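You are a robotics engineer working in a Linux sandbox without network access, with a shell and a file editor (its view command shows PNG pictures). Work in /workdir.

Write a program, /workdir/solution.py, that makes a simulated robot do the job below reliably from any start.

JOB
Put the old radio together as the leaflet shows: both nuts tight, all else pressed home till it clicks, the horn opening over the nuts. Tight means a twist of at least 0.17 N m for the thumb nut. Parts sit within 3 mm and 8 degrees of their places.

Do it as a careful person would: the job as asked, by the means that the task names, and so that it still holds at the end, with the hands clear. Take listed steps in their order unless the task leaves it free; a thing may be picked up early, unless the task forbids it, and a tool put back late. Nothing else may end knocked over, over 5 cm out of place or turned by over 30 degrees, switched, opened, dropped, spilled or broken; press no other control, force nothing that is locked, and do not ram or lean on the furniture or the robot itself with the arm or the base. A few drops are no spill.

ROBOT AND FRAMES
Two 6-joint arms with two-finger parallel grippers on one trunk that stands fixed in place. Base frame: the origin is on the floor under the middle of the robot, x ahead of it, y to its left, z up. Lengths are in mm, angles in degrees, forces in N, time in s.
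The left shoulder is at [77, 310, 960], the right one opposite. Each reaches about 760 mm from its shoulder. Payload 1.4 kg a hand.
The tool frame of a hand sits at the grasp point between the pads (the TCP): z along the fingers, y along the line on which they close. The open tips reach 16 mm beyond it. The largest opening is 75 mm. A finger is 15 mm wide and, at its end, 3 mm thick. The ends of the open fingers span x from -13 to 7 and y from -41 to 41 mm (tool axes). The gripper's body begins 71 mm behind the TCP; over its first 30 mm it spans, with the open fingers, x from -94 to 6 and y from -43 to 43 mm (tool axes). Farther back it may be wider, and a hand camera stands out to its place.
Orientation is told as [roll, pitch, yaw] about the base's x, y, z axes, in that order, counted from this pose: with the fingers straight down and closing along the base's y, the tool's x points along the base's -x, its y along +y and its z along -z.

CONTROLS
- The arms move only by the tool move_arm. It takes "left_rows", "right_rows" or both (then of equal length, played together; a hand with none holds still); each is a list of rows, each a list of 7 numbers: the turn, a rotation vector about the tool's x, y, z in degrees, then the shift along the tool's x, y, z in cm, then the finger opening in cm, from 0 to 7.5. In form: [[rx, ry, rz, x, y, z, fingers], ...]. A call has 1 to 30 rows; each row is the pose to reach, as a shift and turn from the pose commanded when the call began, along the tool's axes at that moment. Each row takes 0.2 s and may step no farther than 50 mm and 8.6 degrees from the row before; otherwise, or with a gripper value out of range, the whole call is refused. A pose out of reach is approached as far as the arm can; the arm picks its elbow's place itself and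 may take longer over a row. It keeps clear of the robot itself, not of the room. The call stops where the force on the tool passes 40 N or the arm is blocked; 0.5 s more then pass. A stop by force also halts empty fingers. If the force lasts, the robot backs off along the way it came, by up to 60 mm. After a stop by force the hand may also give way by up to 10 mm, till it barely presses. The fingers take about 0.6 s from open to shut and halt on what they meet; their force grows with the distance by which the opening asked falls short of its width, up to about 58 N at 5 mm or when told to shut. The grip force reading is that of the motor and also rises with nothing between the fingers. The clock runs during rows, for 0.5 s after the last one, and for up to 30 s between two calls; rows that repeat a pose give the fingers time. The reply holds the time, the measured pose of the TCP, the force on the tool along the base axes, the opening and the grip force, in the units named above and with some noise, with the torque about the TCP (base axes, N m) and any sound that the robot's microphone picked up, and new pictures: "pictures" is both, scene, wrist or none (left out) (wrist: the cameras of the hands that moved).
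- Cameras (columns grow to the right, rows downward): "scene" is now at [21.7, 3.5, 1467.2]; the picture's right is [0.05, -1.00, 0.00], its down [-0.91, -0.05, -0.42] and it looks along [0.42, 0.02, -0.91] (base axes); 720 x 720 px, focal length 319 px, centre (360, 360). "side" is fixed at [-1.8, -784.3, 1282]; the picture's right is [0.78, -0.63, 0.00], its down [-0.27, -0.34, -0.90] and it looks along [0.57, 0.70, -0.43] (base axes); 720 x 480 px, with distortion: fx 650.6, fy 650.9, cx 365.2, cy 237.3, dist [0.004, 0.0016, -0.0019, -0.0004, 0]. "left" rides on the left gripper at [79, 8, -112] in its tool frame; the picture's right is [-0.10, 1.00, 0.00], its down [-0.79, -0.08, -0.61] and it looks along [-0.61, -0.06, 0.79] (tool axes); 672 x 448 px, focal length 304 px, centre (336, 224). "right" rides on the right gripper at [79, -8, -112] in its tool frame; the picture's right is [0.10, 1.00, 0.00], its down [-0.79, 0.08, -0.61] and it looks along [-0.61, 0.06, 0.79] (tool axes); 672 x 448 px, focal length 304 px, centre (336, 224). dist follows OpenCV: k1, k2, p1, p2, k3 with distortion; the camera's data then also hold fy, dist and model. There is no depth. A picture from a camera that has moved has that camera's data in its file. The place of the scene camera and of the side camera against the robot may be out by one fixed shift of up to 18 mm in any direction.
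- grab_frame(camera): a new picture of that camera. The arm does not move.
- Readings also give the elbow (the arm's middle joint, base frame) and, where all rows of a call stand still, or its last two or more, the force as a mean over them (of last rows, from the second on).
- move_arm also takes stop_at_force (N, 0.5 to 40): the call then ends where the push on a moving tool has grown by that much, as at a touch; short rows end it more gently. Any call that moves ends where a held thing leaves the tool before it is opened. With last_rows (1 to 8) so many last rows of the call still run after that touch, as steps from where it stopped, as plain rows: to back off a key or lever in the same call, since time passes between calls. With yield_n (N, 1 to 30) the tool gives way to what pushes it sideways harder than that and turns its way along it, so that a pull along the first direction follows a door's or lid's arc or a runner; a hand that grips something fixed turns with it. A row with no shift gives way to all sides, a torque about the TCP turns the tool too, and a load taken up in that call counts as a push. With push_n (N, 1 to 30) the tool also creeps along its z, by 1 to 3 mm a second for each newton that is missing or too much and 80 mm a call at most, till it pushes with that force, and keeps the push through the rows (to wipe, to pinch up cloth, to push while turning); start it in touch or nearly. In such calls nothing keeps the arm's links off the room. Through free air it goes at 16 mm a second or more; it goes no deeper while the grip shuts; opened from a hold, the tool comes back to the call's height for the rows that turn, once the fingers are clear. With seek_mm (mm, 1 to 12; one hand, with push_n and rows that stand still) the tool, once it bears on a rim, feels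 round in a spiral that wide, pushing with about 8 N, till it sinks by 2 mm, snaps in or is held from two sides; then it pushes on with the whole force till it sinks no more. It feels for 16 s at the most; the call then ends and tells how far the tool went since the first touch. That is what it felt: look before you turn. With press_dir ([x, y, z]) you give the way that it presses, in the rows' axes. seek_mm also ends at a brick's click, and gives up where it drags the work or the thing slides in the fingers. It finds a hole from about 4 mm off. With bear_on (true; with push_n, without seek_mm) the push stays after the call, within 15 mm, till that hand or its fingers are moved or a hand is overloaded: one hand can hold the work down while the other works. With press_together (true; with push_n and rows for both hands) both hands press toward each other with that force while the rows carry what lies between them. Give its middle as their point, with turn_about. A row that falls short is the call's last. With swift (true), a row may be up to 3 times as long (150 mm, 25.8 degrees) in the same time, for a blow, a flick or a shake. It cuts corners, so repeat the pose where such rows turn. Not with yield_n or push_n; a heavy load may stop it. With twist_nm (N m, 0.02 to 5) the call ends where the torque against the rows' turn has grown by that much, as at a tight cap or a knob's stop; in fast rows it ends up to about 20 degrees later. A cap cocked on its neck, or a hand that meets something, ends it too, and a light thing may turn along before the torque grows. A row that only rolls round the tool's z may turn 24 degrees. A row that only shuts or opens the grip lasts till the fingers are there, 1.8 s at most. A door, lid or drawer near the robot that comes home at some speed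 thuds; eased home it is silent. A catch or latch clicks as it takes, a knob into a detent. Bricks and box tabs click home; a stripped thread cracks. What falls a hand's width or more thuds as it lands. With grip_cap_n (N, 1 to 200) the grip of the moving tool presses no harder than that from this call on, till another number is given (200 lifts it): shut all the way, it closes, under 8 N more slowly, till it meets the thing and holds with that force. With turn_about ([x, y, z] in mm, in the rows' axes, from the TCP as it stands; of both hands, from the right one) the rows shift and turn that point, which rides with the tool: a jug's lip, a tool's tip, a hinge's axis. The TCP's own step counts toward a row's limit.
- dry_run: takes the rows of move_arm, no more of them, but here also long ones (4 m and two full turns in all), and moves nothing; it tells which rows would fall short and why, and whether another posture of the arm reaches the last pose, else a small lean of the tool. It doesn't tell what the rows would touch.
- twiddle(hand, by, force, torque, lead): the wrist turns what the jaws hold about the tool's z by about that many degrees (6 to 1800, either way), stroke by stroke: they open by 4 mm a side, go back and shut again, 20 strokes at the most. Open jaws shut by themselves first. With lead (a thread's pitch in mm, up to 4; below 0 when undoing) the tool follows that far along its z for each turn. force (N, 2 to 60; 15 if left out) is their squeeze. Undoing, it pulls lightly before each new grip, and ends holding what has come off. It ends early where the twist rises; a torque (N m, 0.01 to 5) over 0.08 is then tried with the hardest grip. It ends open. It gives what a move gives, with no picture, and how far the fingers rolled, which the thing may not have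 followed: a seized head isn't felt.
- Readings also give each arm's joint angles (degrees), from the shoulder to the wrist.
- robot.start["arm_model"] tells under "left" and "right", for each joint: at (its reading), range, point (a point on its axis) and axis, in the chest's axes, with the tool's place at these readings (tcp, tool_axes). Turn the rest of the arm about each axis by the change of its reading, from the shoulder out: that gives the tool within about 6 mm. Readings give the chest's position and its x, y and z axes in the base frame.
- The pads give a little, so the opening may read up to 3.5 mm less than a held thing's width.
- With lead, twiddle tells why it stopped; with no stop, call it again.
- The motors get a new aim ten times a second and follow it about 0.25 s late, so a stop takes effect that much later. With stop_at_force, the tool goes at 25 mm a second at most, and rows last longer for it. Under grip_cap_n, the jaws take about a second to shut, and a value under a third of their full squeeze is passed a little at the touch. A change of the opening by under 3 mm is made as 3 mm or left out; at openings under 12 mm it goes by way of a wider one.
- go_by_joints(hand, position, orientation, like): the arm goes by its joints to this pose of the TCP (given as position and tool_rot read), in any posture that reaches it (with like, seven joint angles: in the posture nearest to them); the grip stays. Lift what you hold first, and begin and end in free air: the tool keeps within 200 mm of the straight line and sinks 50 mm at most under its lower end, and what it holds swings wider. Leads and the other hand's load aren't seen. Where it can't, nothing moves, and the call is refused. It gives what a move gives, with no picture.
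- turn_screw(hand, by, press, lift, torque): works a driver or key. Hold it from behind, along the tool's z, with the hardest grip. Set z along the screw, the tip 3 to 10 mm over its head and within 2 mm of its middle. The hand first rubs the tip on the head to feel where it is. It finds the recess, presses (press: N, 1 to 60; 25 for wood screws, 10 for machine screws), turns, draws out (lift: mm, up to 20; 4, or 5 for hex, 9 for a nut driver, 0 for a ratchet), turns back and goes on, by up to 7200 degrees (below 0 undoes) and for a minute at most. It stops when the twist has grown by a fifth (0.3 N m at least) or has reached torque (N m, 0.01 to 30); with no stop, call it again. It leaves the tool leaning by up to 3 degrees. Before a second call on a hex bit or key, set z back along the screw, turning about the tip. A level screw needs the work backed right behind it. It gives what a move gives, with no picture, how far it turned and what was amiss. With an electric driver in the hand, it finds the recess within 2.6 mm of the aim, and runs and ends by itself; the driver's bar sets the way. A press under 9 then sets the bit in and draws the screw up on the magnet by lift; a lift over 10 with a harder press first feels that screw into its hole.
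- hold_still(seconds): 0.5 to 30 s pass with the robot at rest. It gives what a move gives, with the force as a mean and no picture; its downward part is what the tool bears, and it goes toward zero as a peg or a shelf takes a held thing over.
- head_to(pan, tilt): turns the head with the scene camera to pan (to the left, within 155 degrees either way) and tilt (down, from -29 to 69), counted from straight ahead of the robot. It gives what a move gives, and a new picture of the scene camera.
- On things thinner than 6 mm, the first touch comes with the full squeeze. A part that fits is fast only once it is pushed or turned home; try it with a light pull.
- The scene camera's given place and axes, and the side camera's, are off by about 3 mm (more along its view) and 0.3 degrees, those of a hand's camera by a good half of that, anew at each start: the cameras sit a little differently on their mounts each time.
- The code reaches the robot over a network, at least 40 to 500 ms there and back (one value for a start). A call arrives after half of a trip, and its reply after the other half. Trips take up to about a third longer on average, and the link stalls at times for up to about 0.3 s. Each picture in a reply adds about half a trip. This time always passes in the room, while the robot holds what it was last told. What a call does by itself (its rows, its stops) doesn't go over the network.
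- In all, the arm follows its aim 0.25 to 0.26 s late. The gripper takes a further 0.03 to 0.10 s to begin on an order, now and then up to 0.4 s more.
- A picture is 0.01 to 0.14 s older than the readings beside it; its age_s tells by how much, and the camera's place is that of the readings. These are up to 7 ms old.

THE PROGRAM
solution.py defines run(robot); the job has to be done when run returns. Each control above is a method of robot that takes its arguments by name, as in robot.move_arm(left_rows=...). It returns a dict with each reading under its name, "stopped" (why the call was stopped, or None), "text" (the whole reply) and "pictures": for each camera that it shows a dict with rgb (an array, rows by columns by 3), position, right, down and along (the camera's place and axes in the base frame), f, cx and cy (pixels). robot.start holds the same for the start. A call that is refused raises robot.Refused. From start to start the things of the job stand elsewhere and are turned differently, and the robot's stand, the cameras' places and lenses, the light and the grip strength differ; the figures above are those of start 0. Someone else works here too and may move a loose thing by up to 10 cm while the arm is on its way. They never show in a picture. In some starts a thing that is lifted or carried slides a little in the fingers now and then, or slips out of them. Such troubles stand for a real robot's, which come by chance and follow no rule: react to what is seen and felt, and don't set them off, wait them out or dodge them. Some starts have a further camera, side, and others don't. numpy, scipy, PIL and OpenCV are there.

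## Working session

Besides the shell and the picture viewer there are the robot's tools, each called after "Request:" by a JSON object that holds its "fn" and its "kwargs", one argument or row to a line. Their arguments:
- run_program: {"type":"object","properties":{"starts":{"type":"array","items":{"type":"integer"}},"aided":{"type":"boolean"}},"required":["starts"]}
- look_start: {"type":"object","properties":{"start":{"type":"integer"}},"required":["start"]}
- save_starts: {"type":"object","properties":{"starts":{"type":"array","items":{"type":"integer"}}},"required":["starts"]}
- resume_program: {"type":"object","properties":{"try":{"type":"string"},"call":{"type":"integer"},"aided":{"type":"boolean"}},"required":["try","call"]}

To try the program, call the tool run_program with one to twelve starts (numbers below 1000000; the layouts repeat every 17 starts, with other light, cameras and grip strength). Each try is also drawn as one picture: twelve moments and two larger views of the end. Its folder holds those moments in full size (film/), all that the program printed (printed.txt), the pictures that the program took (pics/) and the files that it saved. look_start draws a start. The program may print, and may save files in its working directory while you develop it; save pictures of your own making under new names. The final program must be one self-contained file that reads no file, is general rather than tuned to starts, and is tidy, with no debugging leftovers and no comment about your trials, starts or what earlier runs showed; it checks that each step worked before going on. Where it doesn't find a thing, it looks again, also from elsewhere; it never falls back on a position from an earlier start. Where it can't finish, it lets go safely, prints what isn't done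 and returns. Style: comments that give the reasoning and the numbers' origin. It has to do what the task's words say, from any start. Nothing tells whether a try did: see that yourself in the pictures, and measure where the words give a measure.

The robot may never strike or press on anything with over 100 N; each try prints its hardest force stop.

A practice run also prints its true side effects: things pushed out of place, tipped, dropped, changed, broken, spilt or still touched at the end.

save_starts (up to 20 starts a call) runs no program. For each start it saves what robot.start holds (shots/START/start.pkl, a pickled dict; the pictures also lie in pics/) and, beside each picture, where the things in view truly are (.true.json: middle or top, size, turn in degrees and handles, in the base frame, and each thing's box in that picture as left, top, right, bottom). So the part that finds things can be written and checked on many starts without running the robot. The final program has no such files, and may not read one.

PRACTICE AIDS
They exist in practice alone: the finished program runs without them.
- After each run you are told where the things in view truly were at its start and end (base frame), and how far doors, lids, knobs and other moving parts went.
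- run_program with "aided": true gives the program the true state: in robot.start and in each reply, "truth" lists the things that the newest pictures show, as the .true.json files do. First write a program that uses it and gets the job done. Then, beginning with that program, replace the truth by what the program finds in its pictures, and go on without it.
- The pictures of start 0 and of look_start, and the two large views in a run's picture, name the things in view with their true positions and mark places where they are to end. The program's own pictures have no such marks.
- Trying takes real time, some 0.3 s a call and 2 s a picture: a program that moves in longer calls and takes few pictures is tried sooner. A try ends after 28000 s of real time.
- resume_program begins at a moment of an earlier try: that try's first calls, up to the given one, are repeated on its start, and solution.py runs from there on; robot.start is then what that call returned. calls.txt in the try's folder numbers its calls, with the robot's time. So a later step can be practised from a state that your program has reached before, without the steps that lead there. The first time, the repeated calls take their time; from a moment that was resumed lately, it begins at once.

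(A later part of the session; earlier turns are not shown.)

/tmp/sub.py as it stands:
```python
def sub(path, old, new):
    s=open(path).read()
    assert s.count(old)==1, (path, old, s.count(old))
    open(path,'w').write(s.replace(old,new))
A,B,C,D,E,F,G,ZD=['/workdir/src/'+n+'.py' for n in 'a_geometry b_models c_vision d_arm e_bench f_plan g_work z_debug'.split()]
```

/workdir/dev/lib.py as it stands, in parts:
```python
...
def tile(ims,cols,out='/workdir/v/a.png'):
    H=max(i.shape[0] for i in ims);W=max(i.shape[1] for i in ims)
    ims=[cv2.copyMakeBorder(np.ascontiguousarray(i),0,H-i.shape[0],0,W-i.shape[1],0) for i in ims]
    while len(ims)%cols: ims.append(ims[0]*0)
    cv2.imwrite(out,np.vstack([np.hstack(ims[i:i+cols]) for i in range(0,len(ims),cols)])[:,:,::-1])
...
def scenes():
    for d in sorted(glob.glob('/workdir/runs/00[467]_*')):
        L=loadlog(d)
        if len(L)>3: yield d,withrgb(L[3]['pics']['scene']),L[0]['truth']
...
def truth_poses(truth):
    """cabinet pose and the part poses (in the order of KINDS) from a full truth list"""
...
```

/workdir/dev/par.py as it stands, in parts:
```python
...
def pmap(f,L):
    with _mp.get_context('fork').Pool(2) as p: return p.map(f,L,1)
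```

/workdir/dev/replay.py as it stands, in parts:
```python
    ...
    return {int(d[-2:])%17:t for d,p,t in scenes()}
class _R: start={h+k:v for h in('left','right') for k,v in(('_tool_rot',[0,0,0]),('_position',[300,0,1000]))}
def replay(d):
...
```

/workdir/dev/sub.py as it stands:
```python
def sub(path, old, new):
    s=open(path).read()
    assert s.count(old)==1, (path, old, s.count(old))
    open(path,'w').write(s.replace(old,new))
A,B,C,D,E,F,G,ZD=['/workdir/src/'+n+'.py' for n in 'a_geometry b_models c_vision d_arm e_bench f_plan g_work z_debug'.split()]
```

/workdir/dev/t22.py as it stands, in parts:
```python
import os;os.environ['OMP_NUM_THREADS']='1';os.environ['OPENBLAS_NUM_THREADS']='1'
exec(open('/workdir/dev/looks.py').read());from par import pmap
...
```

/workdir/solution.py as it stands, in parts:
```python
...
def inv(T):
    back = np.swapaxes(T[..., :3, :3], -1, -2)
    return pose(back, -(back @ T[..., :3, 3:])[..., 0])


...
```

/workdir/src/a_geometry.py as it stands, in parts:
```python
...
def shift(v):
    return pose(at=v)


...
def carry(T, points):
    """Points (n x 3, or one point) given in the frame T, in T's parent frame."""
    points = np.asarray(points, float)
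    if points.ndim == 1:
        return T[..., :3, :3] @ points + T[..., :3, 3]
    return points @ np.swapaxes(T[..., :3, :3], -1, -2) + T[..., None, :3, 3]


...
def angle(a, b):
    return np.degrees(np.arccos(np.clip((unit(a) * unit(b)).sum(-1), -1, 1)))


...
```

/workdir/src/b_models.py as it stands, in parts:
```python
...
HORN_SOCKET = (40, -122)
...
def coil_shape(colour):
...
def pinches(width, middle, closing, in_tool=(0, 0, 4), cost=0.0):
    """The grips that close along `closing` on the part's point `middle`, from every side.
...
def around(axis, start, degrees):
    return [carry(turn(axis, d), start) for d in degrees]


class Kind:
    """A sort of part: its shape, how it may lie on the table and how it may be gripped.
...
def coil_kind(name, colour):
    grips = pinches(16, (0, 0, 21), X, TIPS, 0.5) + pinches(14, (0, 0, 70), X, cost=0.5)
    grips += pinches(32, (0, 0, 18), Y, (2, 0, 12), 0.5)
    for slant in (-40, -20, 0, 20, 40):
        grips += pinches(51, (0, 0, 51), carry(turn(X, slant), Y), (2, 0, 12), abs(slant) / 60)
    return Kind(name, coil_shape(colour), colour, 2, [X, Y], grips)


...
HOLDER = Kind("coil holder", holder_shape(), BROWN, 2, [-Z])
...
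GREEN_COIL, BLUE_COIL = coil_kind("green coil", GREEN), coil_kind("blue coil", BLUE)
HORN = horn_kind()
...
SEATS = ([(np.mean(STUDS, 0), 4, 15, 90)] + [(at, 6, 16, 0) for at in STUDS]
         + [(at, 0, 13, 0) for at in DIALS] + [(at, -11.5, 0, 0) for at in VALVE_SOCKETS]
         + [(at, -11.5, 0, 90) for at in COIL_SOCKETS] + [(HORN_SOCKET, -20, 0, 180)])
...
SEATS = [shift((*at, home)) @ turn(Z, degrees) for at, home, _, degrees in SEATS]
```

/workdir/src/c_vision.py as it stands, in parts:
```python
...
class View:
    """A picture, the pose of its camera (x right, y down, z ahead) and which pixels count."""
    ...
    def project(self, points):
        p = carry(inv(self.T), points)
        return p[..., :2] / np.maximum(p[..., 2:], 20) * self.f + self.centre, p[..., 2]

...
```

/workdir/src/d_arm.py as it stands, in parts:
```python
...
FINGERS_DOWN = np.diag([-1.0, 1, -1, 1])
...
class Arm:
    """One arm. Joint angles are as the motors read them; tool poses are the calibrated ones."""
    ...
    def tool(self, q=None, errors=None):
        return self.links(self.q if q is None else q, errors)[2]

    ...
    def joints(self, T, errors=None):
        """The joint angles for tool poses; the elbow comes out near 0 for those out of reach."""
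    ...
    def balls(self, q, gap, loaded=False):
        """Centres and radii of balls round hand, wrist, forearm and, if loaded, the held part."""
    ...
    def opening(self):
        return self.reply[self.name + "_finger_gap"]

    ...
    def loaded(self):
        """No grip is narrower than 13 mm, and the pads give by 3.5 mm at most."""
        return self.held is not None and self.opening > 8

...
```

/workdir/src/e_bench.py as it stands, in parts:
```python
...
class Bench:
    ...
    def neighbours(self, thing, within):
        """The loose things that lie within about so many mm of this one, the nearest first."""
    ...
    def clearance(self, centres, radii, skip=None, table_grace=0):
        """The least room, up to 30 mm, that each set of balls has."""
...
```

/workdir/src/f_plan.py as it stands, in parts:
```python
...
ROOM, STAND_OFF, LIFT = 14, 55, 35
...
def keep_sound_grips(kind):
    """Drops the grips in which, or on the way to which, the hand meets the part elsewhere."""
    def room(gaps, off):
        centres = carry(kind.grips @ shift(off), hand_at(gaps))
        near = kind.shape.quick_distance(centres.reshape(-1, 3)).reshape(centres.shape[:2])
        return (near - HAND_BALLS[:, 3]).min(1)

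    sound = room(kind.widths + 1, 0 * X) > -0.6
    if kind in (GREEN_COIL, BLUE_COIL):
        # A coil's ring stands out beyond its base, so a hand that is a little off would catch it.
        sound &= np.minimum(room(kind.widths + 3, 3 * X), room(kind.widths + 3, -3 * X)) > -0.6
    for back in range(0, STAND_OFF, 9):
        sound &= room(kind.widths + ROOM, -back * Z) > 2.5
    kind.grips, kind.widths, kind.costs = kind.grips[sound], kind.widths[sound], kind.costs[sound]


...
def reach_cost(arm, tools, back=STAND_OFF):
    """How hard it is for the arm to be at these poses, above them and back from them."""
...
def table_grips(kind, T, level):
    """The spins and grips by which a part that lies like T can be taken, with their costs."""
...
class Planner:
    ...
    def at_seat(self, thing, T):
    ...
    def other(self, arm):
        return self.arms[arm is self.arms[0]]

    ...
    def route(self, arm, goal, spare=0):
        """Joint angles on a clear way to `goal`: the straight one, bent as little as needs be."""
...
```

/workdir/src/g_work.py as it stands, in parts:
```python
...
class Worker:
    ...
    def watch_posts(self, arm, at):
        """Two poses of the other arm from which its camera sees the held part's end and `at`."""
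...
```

View /workdir/v/a.png

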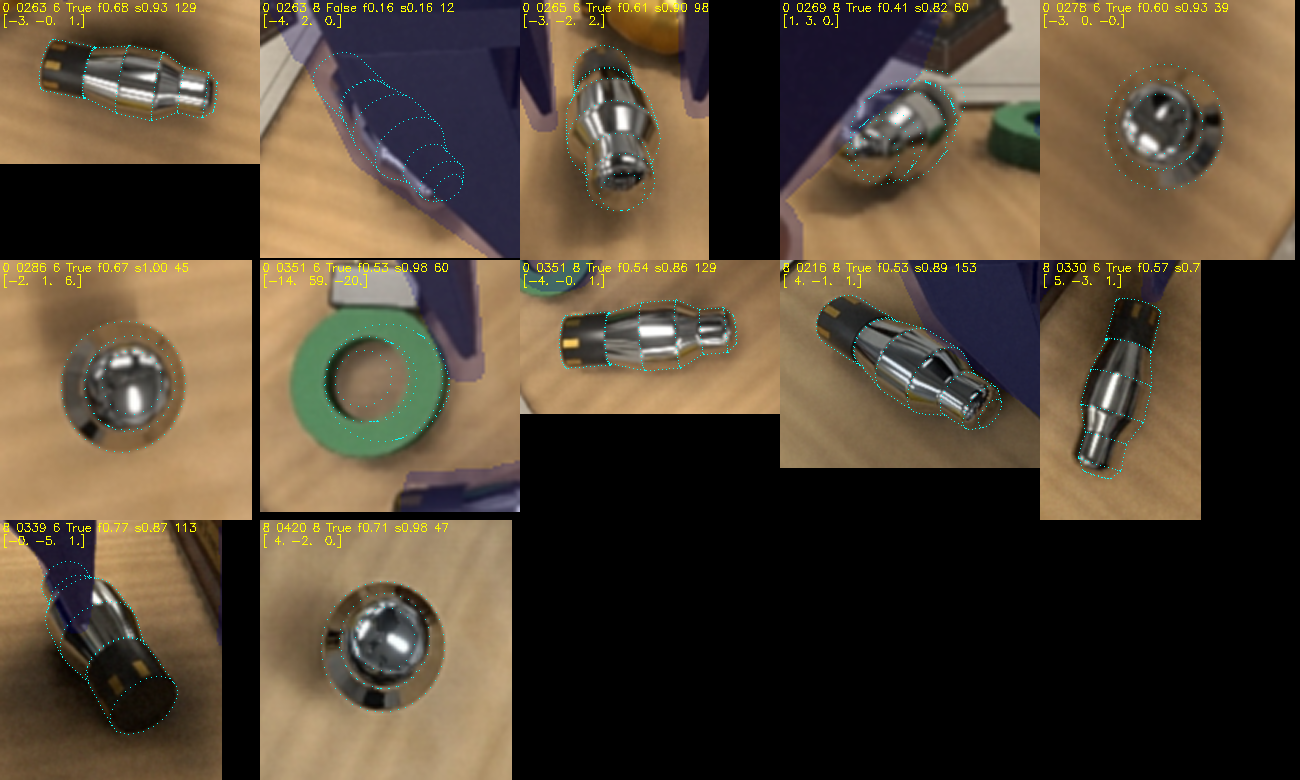

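```bash
cd /workdir; time python dev/t9.py > /tmp/t9.txt 2>&1; head -1 /tmp/t9.txt; grep -E "cab|NONE|horn" /tmp/t9.txt | cut -c1-220; sed -n 2,30p /tmp/t9.txt | cut -c1-200
```

```text
{'link': 31, 'thumb nut': 36, 'brown knob': 16, 'cream knob': 22, 'red valve': 87, 'silver valve': 87, 'gold valve': 87, 'green coil': 217, 'blue coil': 217, 'horn': 742}
{'link': 31, 'thumb nut': 36, 'brown knob': 16, 'cream knob': 22, 'red valve': 87, 'silver valve': 87, 'gold valve': 87, 'green coil': 217, 'blue coil': 217, 'horn': 742}
_start10 cab [540.4    9.29]
  horn         [R w16 +50>-40 c13.4(1.3,1.3) STAND 7s] [R w22 +40>+40 c4.5(2.0,2.5) 0s]
_start15 cab [536.1   57.07]
  blue coil    NONE take inf fit 0.5
  horn         [R w19 -10>+80 c13.8(2.2,2.3) STAND 7s] [R w14 -50>-50 c3.1(1.2,1.9) 0s]
_start18 cab [528.07 -47.63]
  horn         [R w14 -50>-50 c3.0(0.9,2.1) 0s]
_start19 cab [531.01  32.88]
  horn         [R w22 -12>+81 c5.2(2.0,3.2) 0s]
_start20 cab [531.27 -28.8 ]
  horn         [R w22 +40>+40 c3.4(1.4,2.1) 0s]
_start17 cab [591.05 -35.87]
  green coil   NONE take inf fit 1.1
  horn         [R w19 -90>-70 c25.7(5.6,2.4) STAND 8s] [R w26 +64>+64 c9.7(6.1,3.6) 6s]
_start22 cab [528.2  -90.87]
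  horn         [R w22 +40>+40 c3.4(1.4,2.0) 0s]
_start23 cab [534.94 -38.12]
  horn         [R w22 +40>+40 c3.5(1.4,2.1) 0s]
_start21 cab [594.2  -94.19]
  horn         [R w16 +40>-50 c18.2(1.0,1.3) STAND 6s] [R w26 +77>+77 c9.5(5.7,3.7) 6s]
_start24 cab [585.67  23.21]
  horn         [R w19 -61>+80 c21.6(4.0,2.3) STAND 7s] [R w26 +77>+77 c9.0(5.4,3.6) 7s]
_start25 cab [542.67   3.96]
  horn         [R w14 +79>-50 c14.7(4.4,0.9) STAND 7s] [R w14 -50>-50 c3.2(0.8,2.3) 0s]
_start26 cab [526.69 -14.07]
  blue coil    NONE take inf fit 0.5
  horn         [R w14 -50>-50 c3.1(1.0,2.1) 0s]
_start29 cab [532.69 -84.48]
  horn         [R w16 +50>-40 c13.2(1.3,1.1) STAND 6s] [R w22 +40>+40 c4.4(2.4,2.0) 0s]
_start28 cab [580.83  63.31]
  horn         [R w14 +79>-50 c20.8(4.1,1.0) STAND 7s] [L w26 +77>+77 c9.5(5.5,4.1) 7s]
_start31 cab [542.69  55.11]
  link         [horn R w19 -18>+80 c16.1(3.2,2.7) STAND 2s] [R w16 +20>+20 c2.3(1.2,1.0) 0s]
  horn         [R w14 -50>-50 c3.9(1.7,2.2) 0s]
_start33 cab [538.28  19.02]
  horn         [R w14 -50>-50 c3.6(1.6,1.9) 0s]
_start10 cab [540.4    9.29]
  link         [R w14 +20>+20 c2.2(1.2,1.0) 1s]
  thumb nut    [R w25 +20>+20 c4.7(1.4,3.3) 0s]
  thumb nut    [R w25 +20>+20 c4.7(1.4,3.3) 0s]
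  brown knob   [R w25 +30>+30 c3.1(1.3,1.9) 0s]
  cream knob   [R w25 +20>+20 c2.6(1.0,1.6) 0s]
  red valve    [L w33 +35>-50 c4.6(2.3,2.2) 0s]
  silver valve [L w33 -25>+60 c4.8(1.5,3.3) 0s]
  gold valve   [L w22 +25>-60 c15.9(4.3,3.6) STAND 1s] [L w33 +40>+40 c1.7(0.5,1.2) 0s]
  silver valve [R w33 +45>-40 c5.8(2.4,3.4) 0s]
  green coil   [L w51 +31>-60 c4.2(2.7,1.4) 0s]
  blue coil    [L w32 +1>+1 c16.6(2.8,1.8) 1s] [L w51 -31>+60 c5.6(2.0,3.6) 0s]
  horn         [R w16 +50>-40 c13.4(1.3,1.3) STAND 7s] [R w22 +40>+40 c4.5(2.0,2.5) 0s]
_start15 cab [536.1   57.07]
  link         [R w14 +20>+20 c2.4(1.3,1.1) 1s]
  thumb nut    [R w25 +20>+20 c5.2(1.4,3.8) 0s]
  thumb nut    [R w25 +20>+20 c4.7(1.4,3.3) 0s]
  brown knob   [L w25 +20>+20 c2.5(1.0,1.5) 0s]
  cream knob   [L w25 +20>+20 c2.6(1.0,1.6) 0s]
  red valve    [L w33 +25>+25 c14.2(1.8,1.5) 1s] [L w33 -35>+50 c2.5(1.0,1.5) 0s]
  silver valve [L w33 +5>+5 c11.5(1.2,1.2) 1s] [L w33 -35>+50 c2.7(1.0,1.8) 0s]
  gold valve   [L w33 -35>+50 c3.4(1.7,1.7) 0s]
  silver valve [L w33 -25>+60 c4.8(1.6,3.3) 0s]
  green coil   [L w51 +9>+9 c14.1(1.8,1.8) 1s] [L w51 +31>-60 c4.2(2.8,1.4) 0s]
  blue coil    NONE take inf fit 0.5
  horn         [R w19 -10>+80 c13.8(2.2,2.3) STAND 7s] [R w14 -50>-50 c3.1(1.2,1.9) 0s]
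_start18 cab [528.07 -47.63]
  link         [R w16 +10>+10 c2.2(1.2,0.9) 0s]
  thumb nut    [R w25 +20>+20 c4.7(1.4,3.3) 0s]
real	1m17.951s
user	2m14.034s
sys	0m12.814s
```

```bash
cd /workdir; cat > dev/t23.py <<'EOF'
exec(open('/workdir/dev/lib.py').read());exec(open('/workdir/dev/replay.py').read())
def TRACE(*a): pass
B=pickle.load(open('dev/benches.pkl','rb'));SC={d:(p,t) for d,p,t in scenes()};ims=[]
for key,n in (('15',10),('17',9),('26',10)):
    d=[d for d in B if d[-2:]==key][0];b=Bench();b.cabinet,b.table,b.wall,b.rim,Ts=B[d]
    cab,TT=truth_poses(SC[d][1]);off=b.cabinet@inv(cab)
    for th,T,T2 in zip(b.things,Ts,TT): th.T=T if th.kind not in (HOLDER,) else off@T2
    for th,s in zip(b.things[:n],SEATS): th.T=None;th.place=s
    arms=[Arm(_R,'left'),Arm(_R,'right')]
    for a in arms: a.errors[8]=b.table-740
    P=Planner(b,arms);th=b.things[n];kind=th.kind
    print(key,th.middle,th.T[:3,2],'true',carry(off@TT[n],kind.shape.middle),(off@TT[n])[:3,2],'wall',b.wall,'cab',carry(inv(b.cabinet),th.middle),[(o.kind.name,o.middle-th.middle) for o in b.neighbours(th,90)])
    spins,grips,costs=table_grips(kind,th.T,b.table);tools=th.T@kind.spins[spins]@kind.grips[grips]
    for a in arms:
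        rc=reach_cost(a,tools);ok=np.isfinite(rc);print(a.name,len(tools),ok.sum())
        if ok.any():
            c=[b.clearance(*a.balls(a.joints(T),w+ROOM),th,30) for T,w in zip(tools[ok],kind.widths[grips[ok]])]
            for i in np.argsort(c)[::-1][:5]: print('   w',kind.widths[grips[ok]][i],'room %.1f'%c[i],tools[ok][i][:3,2],tools[ok][i][:3,1])
    v=View(SC[d][0]);u,w=v.project(th.middle)[0].astype(int);ims.append(cv2.resize(SC[d][0]['rgb'][w-60:w+60,u-70:u+70],None,fx=3,fy=3,interpolation=cv2.INTER_CUBIC))
tile(ims,3)
EOF
python dev/t23.py
```

```text
15 [613.25 299.34 756.05] [ 0.58  0.81 -0.02] true [613.86 299.82 756.27] [ 0.58  0.82 -0.02] wall 665.0980234207902 cab [ 76.39 242.52 -56.23] []
left 79 14
   w 51 room -9.1 [ 0.4   0.27 -0.88] [-0.56  0.83 -0.01]
   w 32 room -9.2 [ 0.28  0.39 -0.88] [-0.81  0.58 -0.  ]
   w 51 room -9.9 [ 0.28  0.39 -0.88] [-0.81  0.58 -0.  ]
   w 32 room -16.7 [ 0.19  0.26 -0.95] [-0.81  0.58 -0.  ]
   w 32 room -22.4 [ 0.19  0.26 -0.95] [ 0.81 -0.58  0.  ]
right 79 0
17 [648.82 214.09 761.94] [ 0.66  0.75 -0.02] true [649.42 214.04 762.17] [ 0.64  0.76 -0.02] wall 720.0523592043647 cab [ 57.4  250.05 -56.23] [('coil holder', array([-172.35,   35.21,    2.23]))]
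left 79 8
   w 32 room -16.5 [ 0.21  0.24 -0.95] [ 0.75 -0.66  0.  ]
   w 51 room -17.5 [ 0.55  0.3  -0.78] [-0.48  0.88 -0.01]
   w 51 room -22.7 [ 0.66  0.36 -0.66] [-0.48  0.88 -0.01]
   w 32 room -32.6 [ 0.32  0.36 -0.88] [ 0.75 -0.66  0.  ]
   w 51 room -33.3 [ 0.32  0.36 -0.88] [ 0.75 -0.66  0.  ]
right 79 0
26 [605.29 258.54 758.47] [ 0.57  0.82 -0.02] true [603.22 259.07 758.7 ] [ 0.54  0.84 -0.02] wall 655.6945342395652 cab [ 83.81 271.05 -56.23] []
left 79 18
   w 51 room 3.9 [ 0.4   0.28 -0.88] [-0.58  0.81 -0.01]
   w 32 room 0.8 [-0.01 -0.02 -1.  ] [ 0.82 -0.57  0.  ]
   w 51 room -5.8 [ 0.09  0.13 -0.99] [ 0.82 -0.57  0.  ]
   w 32 room -8.7 [ 0.18  0.27 -0.95] [-0.82  0.57 -0.  ]
   w 51 room -8.8 [ 0.51  0.36 -0.78] [-0.58  0.81 -0.01]
right 79 0
```

View /workdir/v/a.png

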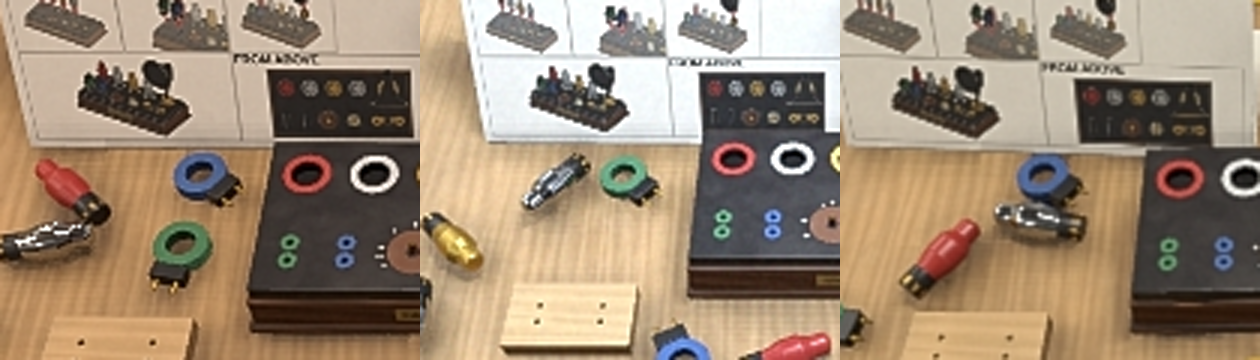

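```bash
cd /workdir; python - <<'EOF'
exec(open('/workdir/dev/sub.py').read())
sub(B,'''    grips += pinches(32, (0, 0, 18), Y, (2, 0, 12), 0.5)
''','''    grips += pinches(32, (0, 0, 19), Y, (2, 0, 12), 0.5) + pinches(32, (0, 0, 14), Y, (2, 0, 12), 1.0)
''')
EOF
python dev/t23.py; ONLY="9 10" python dev/t9.py
```

```text
15 [613.25 299.34 756.05] [ 0.58  0.81 -0.02] true [613.86 299.82 756.27] [ 0.58  0.82 -0.02] wall 665.0980234207902 cab [ 76.39 242.52 -56.23] []
left 94 21
   w 51 room -9.1 [ 0.4   0.27 -0.88] [-0.56  0.83 -0.01]
   w 32 room -9.1 [ 0.28  0.39 -0.88] [-0.81  0.58 -0.  ]
   w 32 room -9.6 [ 0.28  0.39 -0.88] [-0.81  0.58 -0.  ]
   w 51 room -9.9 [ 0.28  0.39 -0.88] [-0.81  0.58 -0.  ]
   w 32 room -16.5 [ 0.19  0.26 -0.95] [-0.81  0.58 -0.  ]
right 94 0
17 [648.82 214.09 761.94] [ 0.66  0.75 -0.02] true [649.42 214.04 762.17] [ 0.64  0.76 -0.02] wall 720.0523592043647 cab [ 57.4  250.05 -56.23] [('coil holder', array([-172.35,   35.21,    2.23]))]
left 94 12
   w 32 room -16.5 [ 0.21  0.24 -0.95] [ 0.75 -0.66  0.  ]
   w 51 room -17.5 [ 0.55  0.3  -0.78] [-0.48  0.88 -0.01]
   w 32 room -17.6 [ 0.21  0.24 -0.95] [ 0.75 -0.66  0.  ]
   w 51 room -22.7 [ 0.66  0.36 -0.66] [-0.48  0.88 -0.01]
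   w 32 room -32.5 [ 0.32  0.36 -0.88] [ 0.75 -0.66  0.  ]
right 94 0
26 [605.29 258.54 758.47] [ 0.57  0.82 -0.02] true [603.22 259.07 758.7 ] [ 0.54  0.84 -0.02] wall 655.6945342395652 cab [ 83.81 271.05 -56.23] []
left 94 26
   w 51 room 3.9 [ 0.4   0.28 -0.88] [-0.58  0.81 -0.01]
   w 32 room 1.7 [-0.01 -0.02 -1.  ] [ 0.82 -0.57  0.  ]
   w 32 room -2.8 [-0.01 -0.02 -1.  ] [ 0.82 -0.57  0.  ]
   w 51 room -5.8 [ 0.09  0.13 -0.99] [ 0.82 -0.57  0.  ]
   w 32 room -7.8 [ 0.18  0.27 -0.95] [-0.82  0.57 -0.  ]
right 94 0
{'link': 31, 'thumb nut': 36, 'brown knob': 16, 'cream knob': 22, 'red valve': 87, 'silver valve': 87, 'gold valve': 87, 'green coil': 242, 'blue coil': 242, 'horn': 742}
_start10 cab [540.4    9.29]
  green coil   [L w51 +31>-60 c4.2(2.7,1.4) 1s]
  blue coil    [L w32 +1>+1 c16.6(2.8,1.8) 1s] [L w51 -31>+60 c5.6(2.0,3.6) 0s]
_start15 cab [536.1   57.07]
  green coil   [L w51 +9>+9 c14.1(1.8,1.8) 1s] [L w51 +31>-60 c4.2(2.8,1.4) 0s]
  blue coil    NONE take inf fit 0.5
_start17 cab [591.05 -35.87]
  green coil   NONE take inf fit 1.1
  blue coil    [L w51 -31>+60 c6.3(2.8,3.5) 0s]
_start18 cab [528.07 -47.63]
  green coil   [L w51 -31>+62 c5.2(2.7,2.5) 0s]
  blue coil    [L w51 -31>+60 c5.8(2.3,3.5) 0s]
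_start20 cab [531.27 -28.8 ]
  green coil   [L w51 -31>+67 c7.9(4.5,3.3) 0s]
  blue coil    [L w32 +1>+1 c15.8(2.1,1.8) 1s] [L w51 -31>+60 c5.5(2.0,3.5) 0s]
_start21 cab [594.2  -94.19]
  green coil   [L w32 +1>+1 c14.5(2.0,1.9) 1s] [L w51 -31>+60 c4.3(2.0,2.3) 0s]
  blue coil    [L w51 -31>+60 c5.8(2.3,3.5) 0s]
_start22 cab [528.2  -90.87]
  green coil   [L w51 +31>-60 c4.5(2.7,1.8) 0s]
  blue coil    [L w51 -31>+60 c6.9(3.5,3.4) 0s]
_start19 cab [531.01  32.88]
  green coil   [L w32 +1>+1 c18.9(3.0,3.4) 2s] [R w51 +41>-50 c5.0(3.6,1.4) 0s]
  blue coil    [R w51 -21>-21 c17.0(2.7,2.4) 1s] [R w51 -31>+60 c5.6(2.0,3.6) 0s]
_start24 cab [585.67  23.21]
  green coil   [L w51 +21>-70 c5.2(2.6,2.5) 0s]
  blue coil    [L w51 -31>+60 c5.6(2.1,3.6) 0s]
_start23 cab [534.94 -38.12]
  green coil   [L w51 +21>-71 c5.5(2.9,2.6) 0s]
  blue coil    [L w51 -21>+75 c13.0(4.4,8.7) 1s]
_start25 cab [542.67   3.96]
  green coil   [L w51 +21>-71 c7.5(4.7,2.8) 0s]
  blue coil    [L w51 -31>+62 c8.5(3.2,5.3) 0s]
_start26 cab [526.69 -14.07]
  green coil   [L w51 +21>-71 c5.7(3.1,2.6) 0s]
  blue coil    NONE take inf fit 0.5
_start28 cab [580.83  63.31]
  green coil   [L w51 +31>+31 c22.4(7.1,3.9) 1s] [L w51 -31>+60 c5.1(2.1,3.0) 0s]
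  blue coil    [L w51 -31>+60 c5.6(2.0,3.6) 0s]
_start29 cab [532.69 -84.48]
  green coil   [R w51 +11>+11 c15.9(2.3,1.8) 1s] [L w51 +21>-70 c4.5(2.1,2.4) 0s]
  blue coil    [L w51 -31>+60 c5.7(2.3,3.4) 0s]
_start31 cab [542.69  55.11]
  green coil   [L w51 -31>+60 c6.4(4.0,2.4) 0s]
  blue coil    [L w51 +9>+9 c15.4(1.8,1.7) 1s] [L w51 -31>+60 c5.6(2.0,3.6) 0s]
_start33 cab [538.28  19.02]
  green coil   [L w51 +31>-62 c6.9(4.9,2.0) 0s]
  blue coil    [L w51 +11>+11 c15.9(2.3,1.8) 1s] [L w51 -31>+60 c5.6(2.0,3.6) 0s]
```

```bash
cd /workdir; python - <<'EOF'
s=open('dev/t23.py').read()
s=s.replace("""for i in np.argsort(c)[::-1][:5]: print('   w',kind.widths[grips[ok]][i],'room %.1f'%c[i],tools[ok][i][:3,2],tools[ok][i][:3,1])""","""for i in np.argsort(c)[::-1][:6]:
                cs,rs=a.balls(a.joints(tools[ok][i]),kind.widths[grips[ok]][i]+ROOM);each=b.clearance(cs[:,None],rs[:,None],th,30);k=each.argmin()
                print('   w',kind.widths[grips[ok]][i],'room %.1f'%c[i],tools[ok][i][:3,2],tools[ok][i][:3,1],'ball',carry(inv(tools[ok][i]),cs[k]),rs[k],'in cab',carry(inv(b.cabinet),cs[k]))""")
open('dev/t23.py','w').write(s)
EOF
python dev/t23.py
```

```text
15 [613.25 299.34 756.05] [ 0.58  0.81 -0.02] true [613.86 299.82 756.27] [ 0.58  0.82 -0.02] wall 665.0980234207902 cab [ 76.39 242.52 -56.23] []
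left 94 21
   w 51 room -9.1 [ 0.4   0.27 -0.88] [-0.56  0.83 -0.01] ball [  85.   -0. -120.] 29.0 in cab [-28.97 175.93  18.98]
   w 32 room -9.1 [ 0.28  0.39 -0.88] [-0.81  0.58 -0.  ] ball [  85.   -0. -120.] 29.0 in cab [-16.85 111.67  19.91]
   w 32 room -9.6 [ 0.28  0.39 -0.88] [-0.81  0.58 -0.  ] ball [  85.   -0. -120.] 29.0 in cab [-13.95 115.74  19.81]
   w 51 room -9.9 [ 0.28  0.39 -0.88] [-0.81  0.58 -0.  ] ball [  85.   -0. -120.] 29.0 in cab [  4.61 141.79  19.15]
   w 32 room -16.5 [ 0.19  0.26 -0.95] [-0.81  0.58 -0.  ] ball [  85.   -0. -120.] 29.0 in cab [ -5.13 128.12  42.34]
   w 32 room -16.6 [ 0.19  0.26 -0.95] [-0.81  0.58 -0.  ] ball [  85.   -0. -120.] 29.0 in cab [ -8.03 124.05  42.44]
right 94 0
17 [648.82 214.09 761.94] [ 0.66  0.75 -0.02] true [649.42 214.04 762.17] [ 0.64  0.76 -0.02] wall 720.0523592043647 cab [ 57.4  250.05 -56.23] [('coil holder', array([-172.35,   35.21,    2.23]))]
left 94 12
   w 32 room -16.5 [ 0.21  0.24 -0.95] [ 0.75 -0.66  0.  ] ball [-54.8  35.5 -62. ] 12.5 in cab [ 20.42 153.64  -4.11]
   w 51 room -17.5 [ 0.55  0.3  -0.78] [-0.48  0.88 -0.01] ball [  85.   -0. -120.] 29.0 in cab [-63.55 188.62  -5.86]
   w 32 room -17.6 [ 0.21  0.24 -0.95] [ 0.75 -0.66  0.  ] ball [-37.77  32.13 -38.  ] 9.129032258064516 in cab [ 30.28 170.07 -21.23]
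   w 51 room -22.7 [ 0.66  0.36 -0.66] [-0.48  0.88 -0.01] ball [  85.   -0. -120.] 29.0 in cab [-69.19 185.29 -32.24]
   w 32 room -32.5 [ 0.32  0.36 -0.88] [ 0.75 -0.66  0.  ] ball [-88.  35. -64.] 12.0 in cab [ -8.13 121.68 -32.53]
   w 32 room -32.6 [ 0.32  0.36 -0.88] [ 0.75 -0.66  0.  ] ball [-88.  35. -64.] 12.0 in cab [ -4.84 125.45 -32.63]
right 94 0
26 [605.29 258.54 758.47] [ 0.57  0.82 -0.02] true [603.22 259.07 758.7 ] [ 0.54  0.84 -0.02] wall 655.6945342395652 cab [ 83.81 271.05 -56.23] []
left 94 26
   w 51 room 3.9 [ 0.4   0.28 -0.88] [-0.58  0.81 -0.01] ball [-88.  -44.5 -64. ] 12.0 in cab [150.61 269.14  53.85]
   w 32 room 1.7 [-0.01 -0.02 -1.  ] [ 0.82 -0.57  0.  ] ball [-88.  35. -64.] 12.0 in cab [ 49.71 163.02  22.01]
   w 32 room -2.8 [-0.01 -0.02 -1.  ] [ 0.82 -0.57  0.  ] ball [-88.  35. -64.] 12.0 in cab [ 46.8  158.95  22.11]
   w 51 room -5.8 [ 0.09  0.13 -0.99] [ 0.82 -0.57  0.  ] ball [-88.   44.5 -64. ] 12.0 in cab [ 68.95 173.64   4.81]
   w 32 room -7.8 [ 0.18  0.27 -0.95] [-0.82  0.57 -0.  ] ball [  85.   -0. -120.] 29.0 in cab [  2.2  156.72  42.33]
   w 51 room -8.8 [ 0.51  0.36 -0.78] [-0.58  0.81 -0.01] ball [  85.   -0. -120.] 29.0 in cab [-30.59 198.15  -5.86]
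right 94 0
```

```bash
cd /workdir; python - <<'EOF'
exec(open('/workdir/dev/sub.py').read())
sub(B,'''    return Kind(name, coil_shape(colour), colour, 2, [X, Y], grips)''','''    # With one finger in the ring the hand may stand any way round, which helps in a corner.
    for out in around(X, Z, range(-110, 111, 10)):
        grips += pinches(14, 51 * Z + 18.5 * out, out, (2, 0, 12), 2.5)
    return Kind(name, coil_shape(colour), colour, 2, [X, Y], grips)''')
sub(F,'''    if kind in (GREEN_COIL, BLUE_COIL):
        # A coil's ring stands out beyond its base, so a hand that is a little off would catch it.
        sound &= np.minimum(room(kind.widths + 3, 3 * X), room(kind.widths + 3, -3 * X)) > -0.6
''','''    if kind in (GREEN_COIL, BLUE_COIL):
        # A coil's ring stands out beyond its base, so a hand that is a little off would catch it.
        sound &= np.minimum(room(kind.widths + 5, 3 * X), room(kind.widths + 5, -3 * X)) > -0.6
''')
sub(D,'''"""No grip is narrower than 13 mm, and the pads give by 3.5 mm at most."""
        return self.held is not None and self.opening > 8''','''"""No grip is narrower than 11 mm, and the pads give by 3.5 mm at most."""
        return self.held is not None and self.opening > 6''')
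EOF
python dev/t23.py;  ONLY="9 10" python dev/t9.py | cut -c1-150
```

```text
15 [613.25 299.34 756.05] [ 0.58  0.81 -0.02] true [613.86 299.82 756.27] [ 0.58  0.82 -0.02] wall 665.0980234207902 cab [ 76.39 242.52 -56.23] []
left 156 46
   w 14 room 22.3 [ 0.49  0.02 -0.87] [-0.08  1.   -0.02] ball [-88. -26. -64.] 12.0 in cab [125.47 250.37  53.9 ]
   w 14 room 22.1 [ 0.47  0.11 -0.87] [-0.25  0.97 -0.01] ball [  85.   -0. -120.] 29.0 in cab [-53.49 237.39  18.24]
   w 14 room 18.5 [ 0.49 -0.06 -0.87] [ 0.1   0.99 -0.02] ball [-88.  26. -64.] 12.0 in cab [129.06 295.17  53.1 ]
   w 14 room 12.5 [ 0.47 -0.15 -0.87] [ 0.27  0.96 -0.02] ball [-88.  26. -64.] 12.0 in cab [135.42 286.92  53.17]
   w 14 room 11.6 [ 0.45  0.19 -0.87] [-0.41  0.91 -0.01] ball [  85.   -0. -120.] 29.0 in cab [-48.5  213.67  18.58]
   w 14 room 8.2 [ 0.27  0.18 -0.95] [-0.56  0.83 -0.01] ball [-88. -26. -64.] 12.0 in cab [137.46 281.56  44.61]
right 156 0
17 [648.82 214.09 761.94] [ 0.66  0.75 -0.02] true [649.42 214.04 762.17] [ 0.64  0.76 -0.02] wall 720.0523592043647 cab [ 57.4  250.05 -56.23] [('coil holder', array([-172.35,   35.21,    2.23]))]
left 156 18
   w 14 room 30.0 [ 0.48  0.06 -0.87] [-0.15  0.99 -0.01] ball [ -0.71 -15.57  14.5 ] 1.5661764705882353 in cab [ 68.81 263.04 -57.39]
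   w 14 room 30.0 [ 0.49 -0.02 -0.87] [ 0.02  1.   -0.02] ball [ -0.71 -15.57  14.5 ] 1.5661764705882353 in cab [ 69.37 262.45 -57.39]
   w 14 room 30.0 [ 0.48 -0.11 -0.87] [ 0.19  0.98 -0.02] ball [ -0.71 -15.57  14.5 ] 1.5661764705882353 in cab [ 69.81 261.77 -57.39]
   w 14 room 27.2 [ 0.45 -0.19 -0.87] [ 0.36  0.93 -0.02] ball [-88.  26. -64.] 12.0 in cab [120.5  288.45  53.17]
   w 14 room 19.9 [ 0.46  0.15 -0.87] [-0.32  0.95 -0.01] ball [  85.   -0. -120.] 29.0 in cab [-69.71 233.57  18.58]
   w 14 room 11.1 [ 0.43  0.23 -0.88] [-0.48  0.88 -0.01] ball [  85.   -0. -120.] 29.0 in cab [-62.92 210.3   18.85]
right 156 0
26 [605.29 258.54 758.47] [ 0.57  0.82 -0.02] true [603.22 259.07 758.7 ] [ 0.54  0.84 -0.02] wall 655.6945342395652 cab [ 83.81 271.05 -56.23] []
left 156 58
   w 14 room 22.2 [ 0.44  0.2  -0.87] [-0.43  0.9  -0.01] ball [-88. -26. -64.] 12.0 in cab [131.95 292.94  53.67]
   w 14 room 21.1 [ 0.49  0.03 -0.87] [-0.1   1.   -0.02] ball [-88. -26. -64.] 12.0 in cab [132.9  278.86  53.9 ]
   w 14 room 21.1 [ 0.47  0.12 -0.87] [-0.27  0.96 -0.01] ball [-88. -26. -64.] 12.0 in cab [133.04 285.94  53.78]
   w 14 room 18.2 [ 0.49 -0.05 -0.87] [ 0.08  1.   -0.02] ball [-88.  26. -64.] 12.0 in cab [136.53 323.66  53.1 ]
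   w 14 room 13.4 [ 0.4   0.28 -0.88] [-0.58  0.81 -0.01] ball [  85.   -0. -120.] 29.0 in cab [-32.07 219.79  18.85]
   w 14 room 13.1 [ 0.23  0.23 -0.95] [-0.71  0.7  -0.  ] ball [-88. -26. -64.] 12.0 in cab [139.44 318.76  44.53]
right 156 0
{'link': 31, 'thumb nut': 36, 'brown knob': 16, 'cream knob': 22, 'red valve': 87, 'silver valve': 87, 'gold valve': 87, 'green coil': 304, 'blue coil
_start10 cab [540.4    9.29]
  green coil   [L w51 +31>-60 c4.2(2.7,1.4) 1s]
  blue coil    [L w32 +1>+1 c16.6(2.8,1.8) 1s] [L w51 -31>+60 c5.6(2.0,3.6) 0s]
_start15 cab [536.1   57.07]
  green coil   [L w51 +9>+9 c14.1(1.8,1.8) 2s] [L w51 +31>-60 c4.2(2.8,1.4) 0s]
  blue coil    [L w14 +29>+29 c23.1(5.6,5.6) 1s] [L w51 -31>+60 c5.6(2.0,3.6) 0s]
_start18 cab [528.07 -47.63]
  green coil   [L w51 -31>+62 c5.2(2.7,2.5) 0s]
  blue coil    [L w51 -31>+60 c5.8(2.3,3.5) 0s]
_start17 cab [591.05 -35.87]
  green coil   [L w14 +29>+29 c22.4(6.5,5.4) 1s] [L w51 +31>-60 c4.2(2.7,1.5) 0s]
  blue coil    [L w51 -31>+60 c6.3(2.8,3.5) 0s]
_start20 cab [531.27 -28.8 ]
  green coil   [L w51 -31>+67 c7.9(4.5,3.3) 0s]
  blue coil    [L w32 +1>+1 c15.8(2.1,1.8) 1s] [L w51 -31>+60 c5.5(2.0,3.5) 0s]
_start21 cab [594.2  -94.19]
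  green coil   [L w32 +1>+1 c14.5(2.0,1.9) 1s] [L w51 -31>+60 c4.3(2.0,2.3) 0s]
  blue coil    [L w51 -31>+60 c5.8(2.3,3.5) 0s]
_start22 cab [528.2  -90.87]
  green coil   [L w51 +31>-60 c4.5(2.7,1.8) 0s]
  blue coil    [L w51 -31>+60 c6.9(3.5,3.4) 0s]
_start19 cab [531.01  32.88]
  green coil   [L w32 +1>+1 c18.9(3.0,3.4) 2s] [R w51 +41>-50 c5.0(3.6,1.4) 0s]
  blue coil    [R w51 -21>-21 c17.0(2.7,2.4) 1s] [R w51 -31>+60 c5.6(2.0,3.6) 0s]
_start24 cab [585.67  23.21]
  green coil   [L w51 +21>-70 c5.2(2.6,2.5) 0s]
  blue coil    [L w51 -31>+60 c5.6(2.1,3.6) 0s]
_start23 cab [534.94 -38.12]
  green coil   [L w51 +21>-71 c5.5(2.9,2.6) 0s]
  blue coil    [L w51 -21>+75 c13.0(4.4,8.7) 1s]
_start25 cab [542.67   3.96]
  green coil   [L w51 +21>-71 c7.5(4.7,2.8) 0s]
  blue coil    [L w51 -31>+62 c8.5(3.2,5.3) 0s]
_start28 cab [580.83  63.31]
  green coil   [L w14 +19>+19 c22.3(5.9,5.0) 1s] [L w51 -31>+60 c5.1(2.1,3.0) 0s]
  blue coil    [L w51 -31>+60 c5.6(2.0,3.6) 0s]
_start26 cab [526.69 -14.07]
  green coil   [L w51 +21>-71 c5.7(3.1,2.6) 0s]
  blue coil    [L w14 +19>+19 c22.1(5.7,4.6) 1s] [L w51 -31>+60 c5.5(2.0,3.5) 0s]
_start29 cab [532.69 -84.48]
  green coil   [R w51 +11>+11 c15.9(2.3,1.8) 1s] [L w51 +21>-70 c4.5(2.1,2.4) 0s]
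  blue coil    [L w51 -31>+60 c5.7(2.3,3.4) 0s]
_start31 cab [542.69  55.11]
  green coil   [L w51 -31>+60 c6.4(4.0,2.4) 0s]
  blue coil    [L w51 +9>+9 c15.4(1.8,1.7) 1s] [L w51 -31>+60 c5.6(2.0,3.6) 0s]
_start33 cab [538.28  19.02]
  green coil   [L w51 +31>-62 c6.9(4.9,2.0) 0s]
  blue coil    [L w51 +11>+11 c15.9(2.3,1.8) 1s] [L w51 -31>+60 c5.6(2.0,3.6) 0s]
```

```bash
cd /workdir; cat > dev/t24.py <<'EOF'
import os;os.environ['OMP_NUM_THREADS']='1';os.environ['OPENBLAS_NUM_THREADS']='1'
exec(open('/workdir/dev/lib.py').read());exec(open('/workdir/dev/replay.py').read());from par import pmap
LAST=[]
def TRACE(*a): LAST[:]=a
B=pickle.load(open('dev/benches.pkl','rb'))
def put(a,q):
    T=a.tool(q,np.zeros(15));a.reply={a.name+'_position':T[:3,3],a.name+'_tool_rot':Rotation.from_matrix((T@FINGERS_DOWN)[:3,:3]).as_euler('xyz',degrees=True),a.name+'_finger_gap':a.gap}
def one(d):
    w=Worker(_R);b=w.bench;b.cabinet,b.table,b.wall,b.rim,Ts=B[d]
    for th,s in zip(b.things[:11],SEATS): th.place=s
    for a in w.arms: a.errors[8]=b.table-740;put(a,a.parked)
    P=w.planner;seat=b.cabinet@SEATS[11];st=P.at_seat(b.things[11],seat);s=d[-8:]+' %s'%b.cabinet[:2,3].round()
    for wd in np.unique(HORN.widths):
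        c=np.where(HORN.widths==wd,st.costs,np.inf);h,g=np.unravel_index(c.argmin(),c.shape)
        if not np.isfinite(c.min()) or c.min()>st.costs.min()+2.5: continue
        a=w.arms[h];o=P.other(a);a.held=b.things[11];a.grip=inv(HORN.grips[g]);a.gap=wd;o.gap=75
        put(a,a.joints(shift(34*Z)@seat@HORN.grips[g]));put(o,o.parked);t0=time.time()
        try:
            posts=w.watch_posts(a,carry(b.cabinet,(*HORN_SOCKET,0)));E=LAST[3]
            s+='\n   w%.0f %s n%d c%.1f eyes %s ang %.0f %.1fs'%(wd,a.name,LAST[1],LAST[2],E.round().tolist(),angle(*E),time.time()-t0)
            for q in posts+[o.parked]: P.route(o,q);put(o,q)
            s+=' routes %.1fs'%(time.time()-t0)
        except Setback as e: s+=' FAIL %s'%e
        a.held=None;put(a,a.parked)
    print(s,flush=True)
pmap(one,list(B))
EOF
python dev/t24.py
```

```text
_start10 [540.   9.]
   w14 right n11 c7.5 eyes [[-51.0, 263.0, 183.0], [-227.0, 157.0, 193.0]] ang 36 0.1s routes 0.1s
   w16 right n17 c6.1 eyes [[-273.0, 50.0, 177.0], [-139.0, 241.0, 191.0]] ang 41 0.1s routes 0.1s
   w22 right n4 c9.6 eyes [[-77.0, 259.0, 178.0], [14.0, 261.0, 175.0]] ang 16 0.1s routes 0.1s
   w26 right n7 c7.0 eyes [[-232.0, 152.0, 181.0], [-153.0, 235.0, 185.0]] ang 20 0.1s routes 0.1s
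_start17 [591. -36.]
   w26 right n3 c12.3 eyes [[-219.0, 179.0, 184.0], [-227.0, 157.0, 193.0]] ang 4 0.0s routes 0.1s
_start15 [536.  57.]
   w14 right n14 c6.1 eyes [[-226.0, 161.0, 189.0], [-266.0, -91.0, 185.0]] ang 45 0.1s routes 0.3s
   w16 right n21 c5.9 eyes [[-151.0, 218.0, 175.0], [-275.0, 37.0, 193.0]] ang 39 0.1s routes 0.2s
   w26 right n14 c6.2 eyes [[-265.0, 93.0, 187.0], [-126.0, 238.0, 193.0]] ang 35 0.1s routes 0.1s
_start18 [528. -48.]
   w14 right n9 c7.5 eyes [[-51.0, 263.0, 183.0], [-227.0, 157.0, 193.0]] ang 36 0.0s routes 0.1s
   w22 right n3 c11.7 eyes [[-99.0, 261.0, 179.0], [-27.0, 273.0, 192.0]] ang 13 0.0s routes 0.1s
   w26 right n5 c9.5 eyes [[-82.0, 251.0, 207.0], [14.0, 261.0, 175.0]] ang 18 0.1s routes 0.1s
_start20 [531. -29.]
   w14 right n9 c7.5 eyes [[-51.0, 263.0, 183.0], [-227.0, 157.0, 193.0]] ang 36 0.1s routes 0.1s
   w22 right n3 c11.7 eyes [[-99.0, 261.0, 179.0], [-27.0, 273.0, 192.0]] ang 13 0.1s routes 0.1s
   w26 right n7 c9.5 eyes [[-82.0, 251.0, 207.0], [14.0, 261.0, 175.0]] ang 18 0.0s routes 0.1s
_start21 [594. -94.] FAIL the other hand gets no view of its place
_start22 [528. -91.] FAIL the other hand gets no view of its place
   w26 right n4 c9.4 eyes [[-27.0, 273.0, 192.0], [-139.0, 241.0, 191.0]] ang 20 0.0s routes 0.1s
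_start23 [535. -38.]
   w14 right n8 c7.6 eyes [[-219.0, 179.0, 184.0], [15.0, 267.0, 196.0]] ang 44 0.0s routes 0.1s
   w22 right n3 c11.7 eyes [[-99.0, 261.0, 179.0], [-27.0, 273.0, 192.0]] ang 13 0.0s routes 0.1s
   w26 right n5 c9.5 eyes [[-82.0, 251.0, 207.0], [14.0, 261.0, 175.0]] ang 18 0.0s routes 0.1s
_start24 [586.  23.]
   w26 right n5 c7.3 eyes [[-163.0, 227.0, 188.0], [-227.0, 157.0, 193.0]] ang 16 0.0s routes 0.1s
_start19 [531.  33.]
   w14 left n179 c5.5 eyes [[-248.0, -55.0, 162.0], [-135.0, -207.0, 167.0]] ang 37 0.1s routes 0.4s
   w16 left n20 c7.9 eyes [[-24.0, -258.0, 185.0], [-150.0, -194.0, 227.0]] ang 26 0.1s routes 0.1s
   w19 left n7 c12.3 eyes [[-59.0, -276.0, 183.0], [1.0, -278.0, 186.0]] ang 10 0.1s routes 0.1s
   w22 left n5 c10.8 eyes [[-77.0, -269.0, 181.0], [-14.0, -274.0, 193.0]] ang 11 0.1s routes 0.1s
   w26 left n3 c19.2 eyes [[18.0, -267.0, 183.0], [3.0, -274.0, 177.0]] ang 3 0.1s routes 0.1s
_start26 [527. -14.]
   w14 right n12 c7.3 eyes [[-163.0, 227.0, 188.0], [-227.0, 157.0, 193.0]] ang 16 0.0s routes 0.1s
   w22 right n3 c11.7 eyes [[-99.0, 261.0, 179.0], [-27.0, 273.0, 192.0]] ang 13 0.0s routes 0.1s
   w26 right n9 c7.5 eyes [[-231.0, 152.0, 178.0], [14.0, 261.0, 175.0]] ang 49 0.1s routes 0.1s
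_start25 [543.   4.]
   w14 right n10 c7.5 eyes [[-51.0, 263.0, 183.0], [-227.0, 157.0, 193.0]] ang 36 0.1s routes 0.1s
   w16 right n17 c6.1 eyes [[-273.0, 50.0, 177.0], [-139.0, 241.0, 191.0]] ang 41 0.1s routes 0.1s
   w22 right n4 c9.6 eyes [[-77.0, 259.0, 178.0], [14.0, 261.0, 175.0]] ang 16 0.1s routes 0.1s
   w26 right n7 c7.0 eyes [[-232.0, 152.0, 181.0], [-153.0, 235.0, 185.0]] ang 20 0.1s routes 0.1s
_start28 [581.  63.]
   w26 right n5 c7.7 eyes [[-227.0, 157.0, 193.0], [-49.0, 256.0, 212.0]] ang 35 0.1s routes 0.1s
_start29 [533. -84.] FAIL the other hand gets no view of its place
   w26 right n4 c9.4 eyes [[-27.0, 273.0, 192.0], [-139.0, 241.0, 191.0]] ang 20 0.0s routes 0.0s
_start33 [538.  19.]
   w14 right n11 c7.5 eyes [[-51.0, 263.0, 183.0], [-227.0, 157.0, 193.0]] ang 36 0.1s routes 0.1s
   w16 right n20 c6.1 eyes [[-273.0, 50.0, 177.0], [-139.0, 241.0, 191.0]] ang 41 0.1s routes 0.1s
   w22 right n4 c9.6 eyes [[-77.0, 259.0, 178.0], [14.0, 261.0, 175.0]] ang 16 0.1s routes 0.1s
   w26 right n9 c7.0 eyes [[-232.0, 152.0, 181.0], [-153.0, 235.0, 185.0]] ang 20 0.1s routes 0.1s
_start31 [543.  55.]
   w14 right n13 c6.1 eyes [[-226.0, 161.0, 189.0], [-266.0, -91.0, 185.0]] ang 45 0.1s routes 0.3s
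   w16 right n19 c5.9 eyes [[-151.0, 218.0, 175.0], [-275.0, 37.0, 193.0]] ang 39 0.1s routes 0.2s
   w26 right n13 c6.7 eyes [[-265.0, 93.0, 187.0], [-205.0, 199.0, 181.0]] ang 21 0.1s routes 0.1s
```

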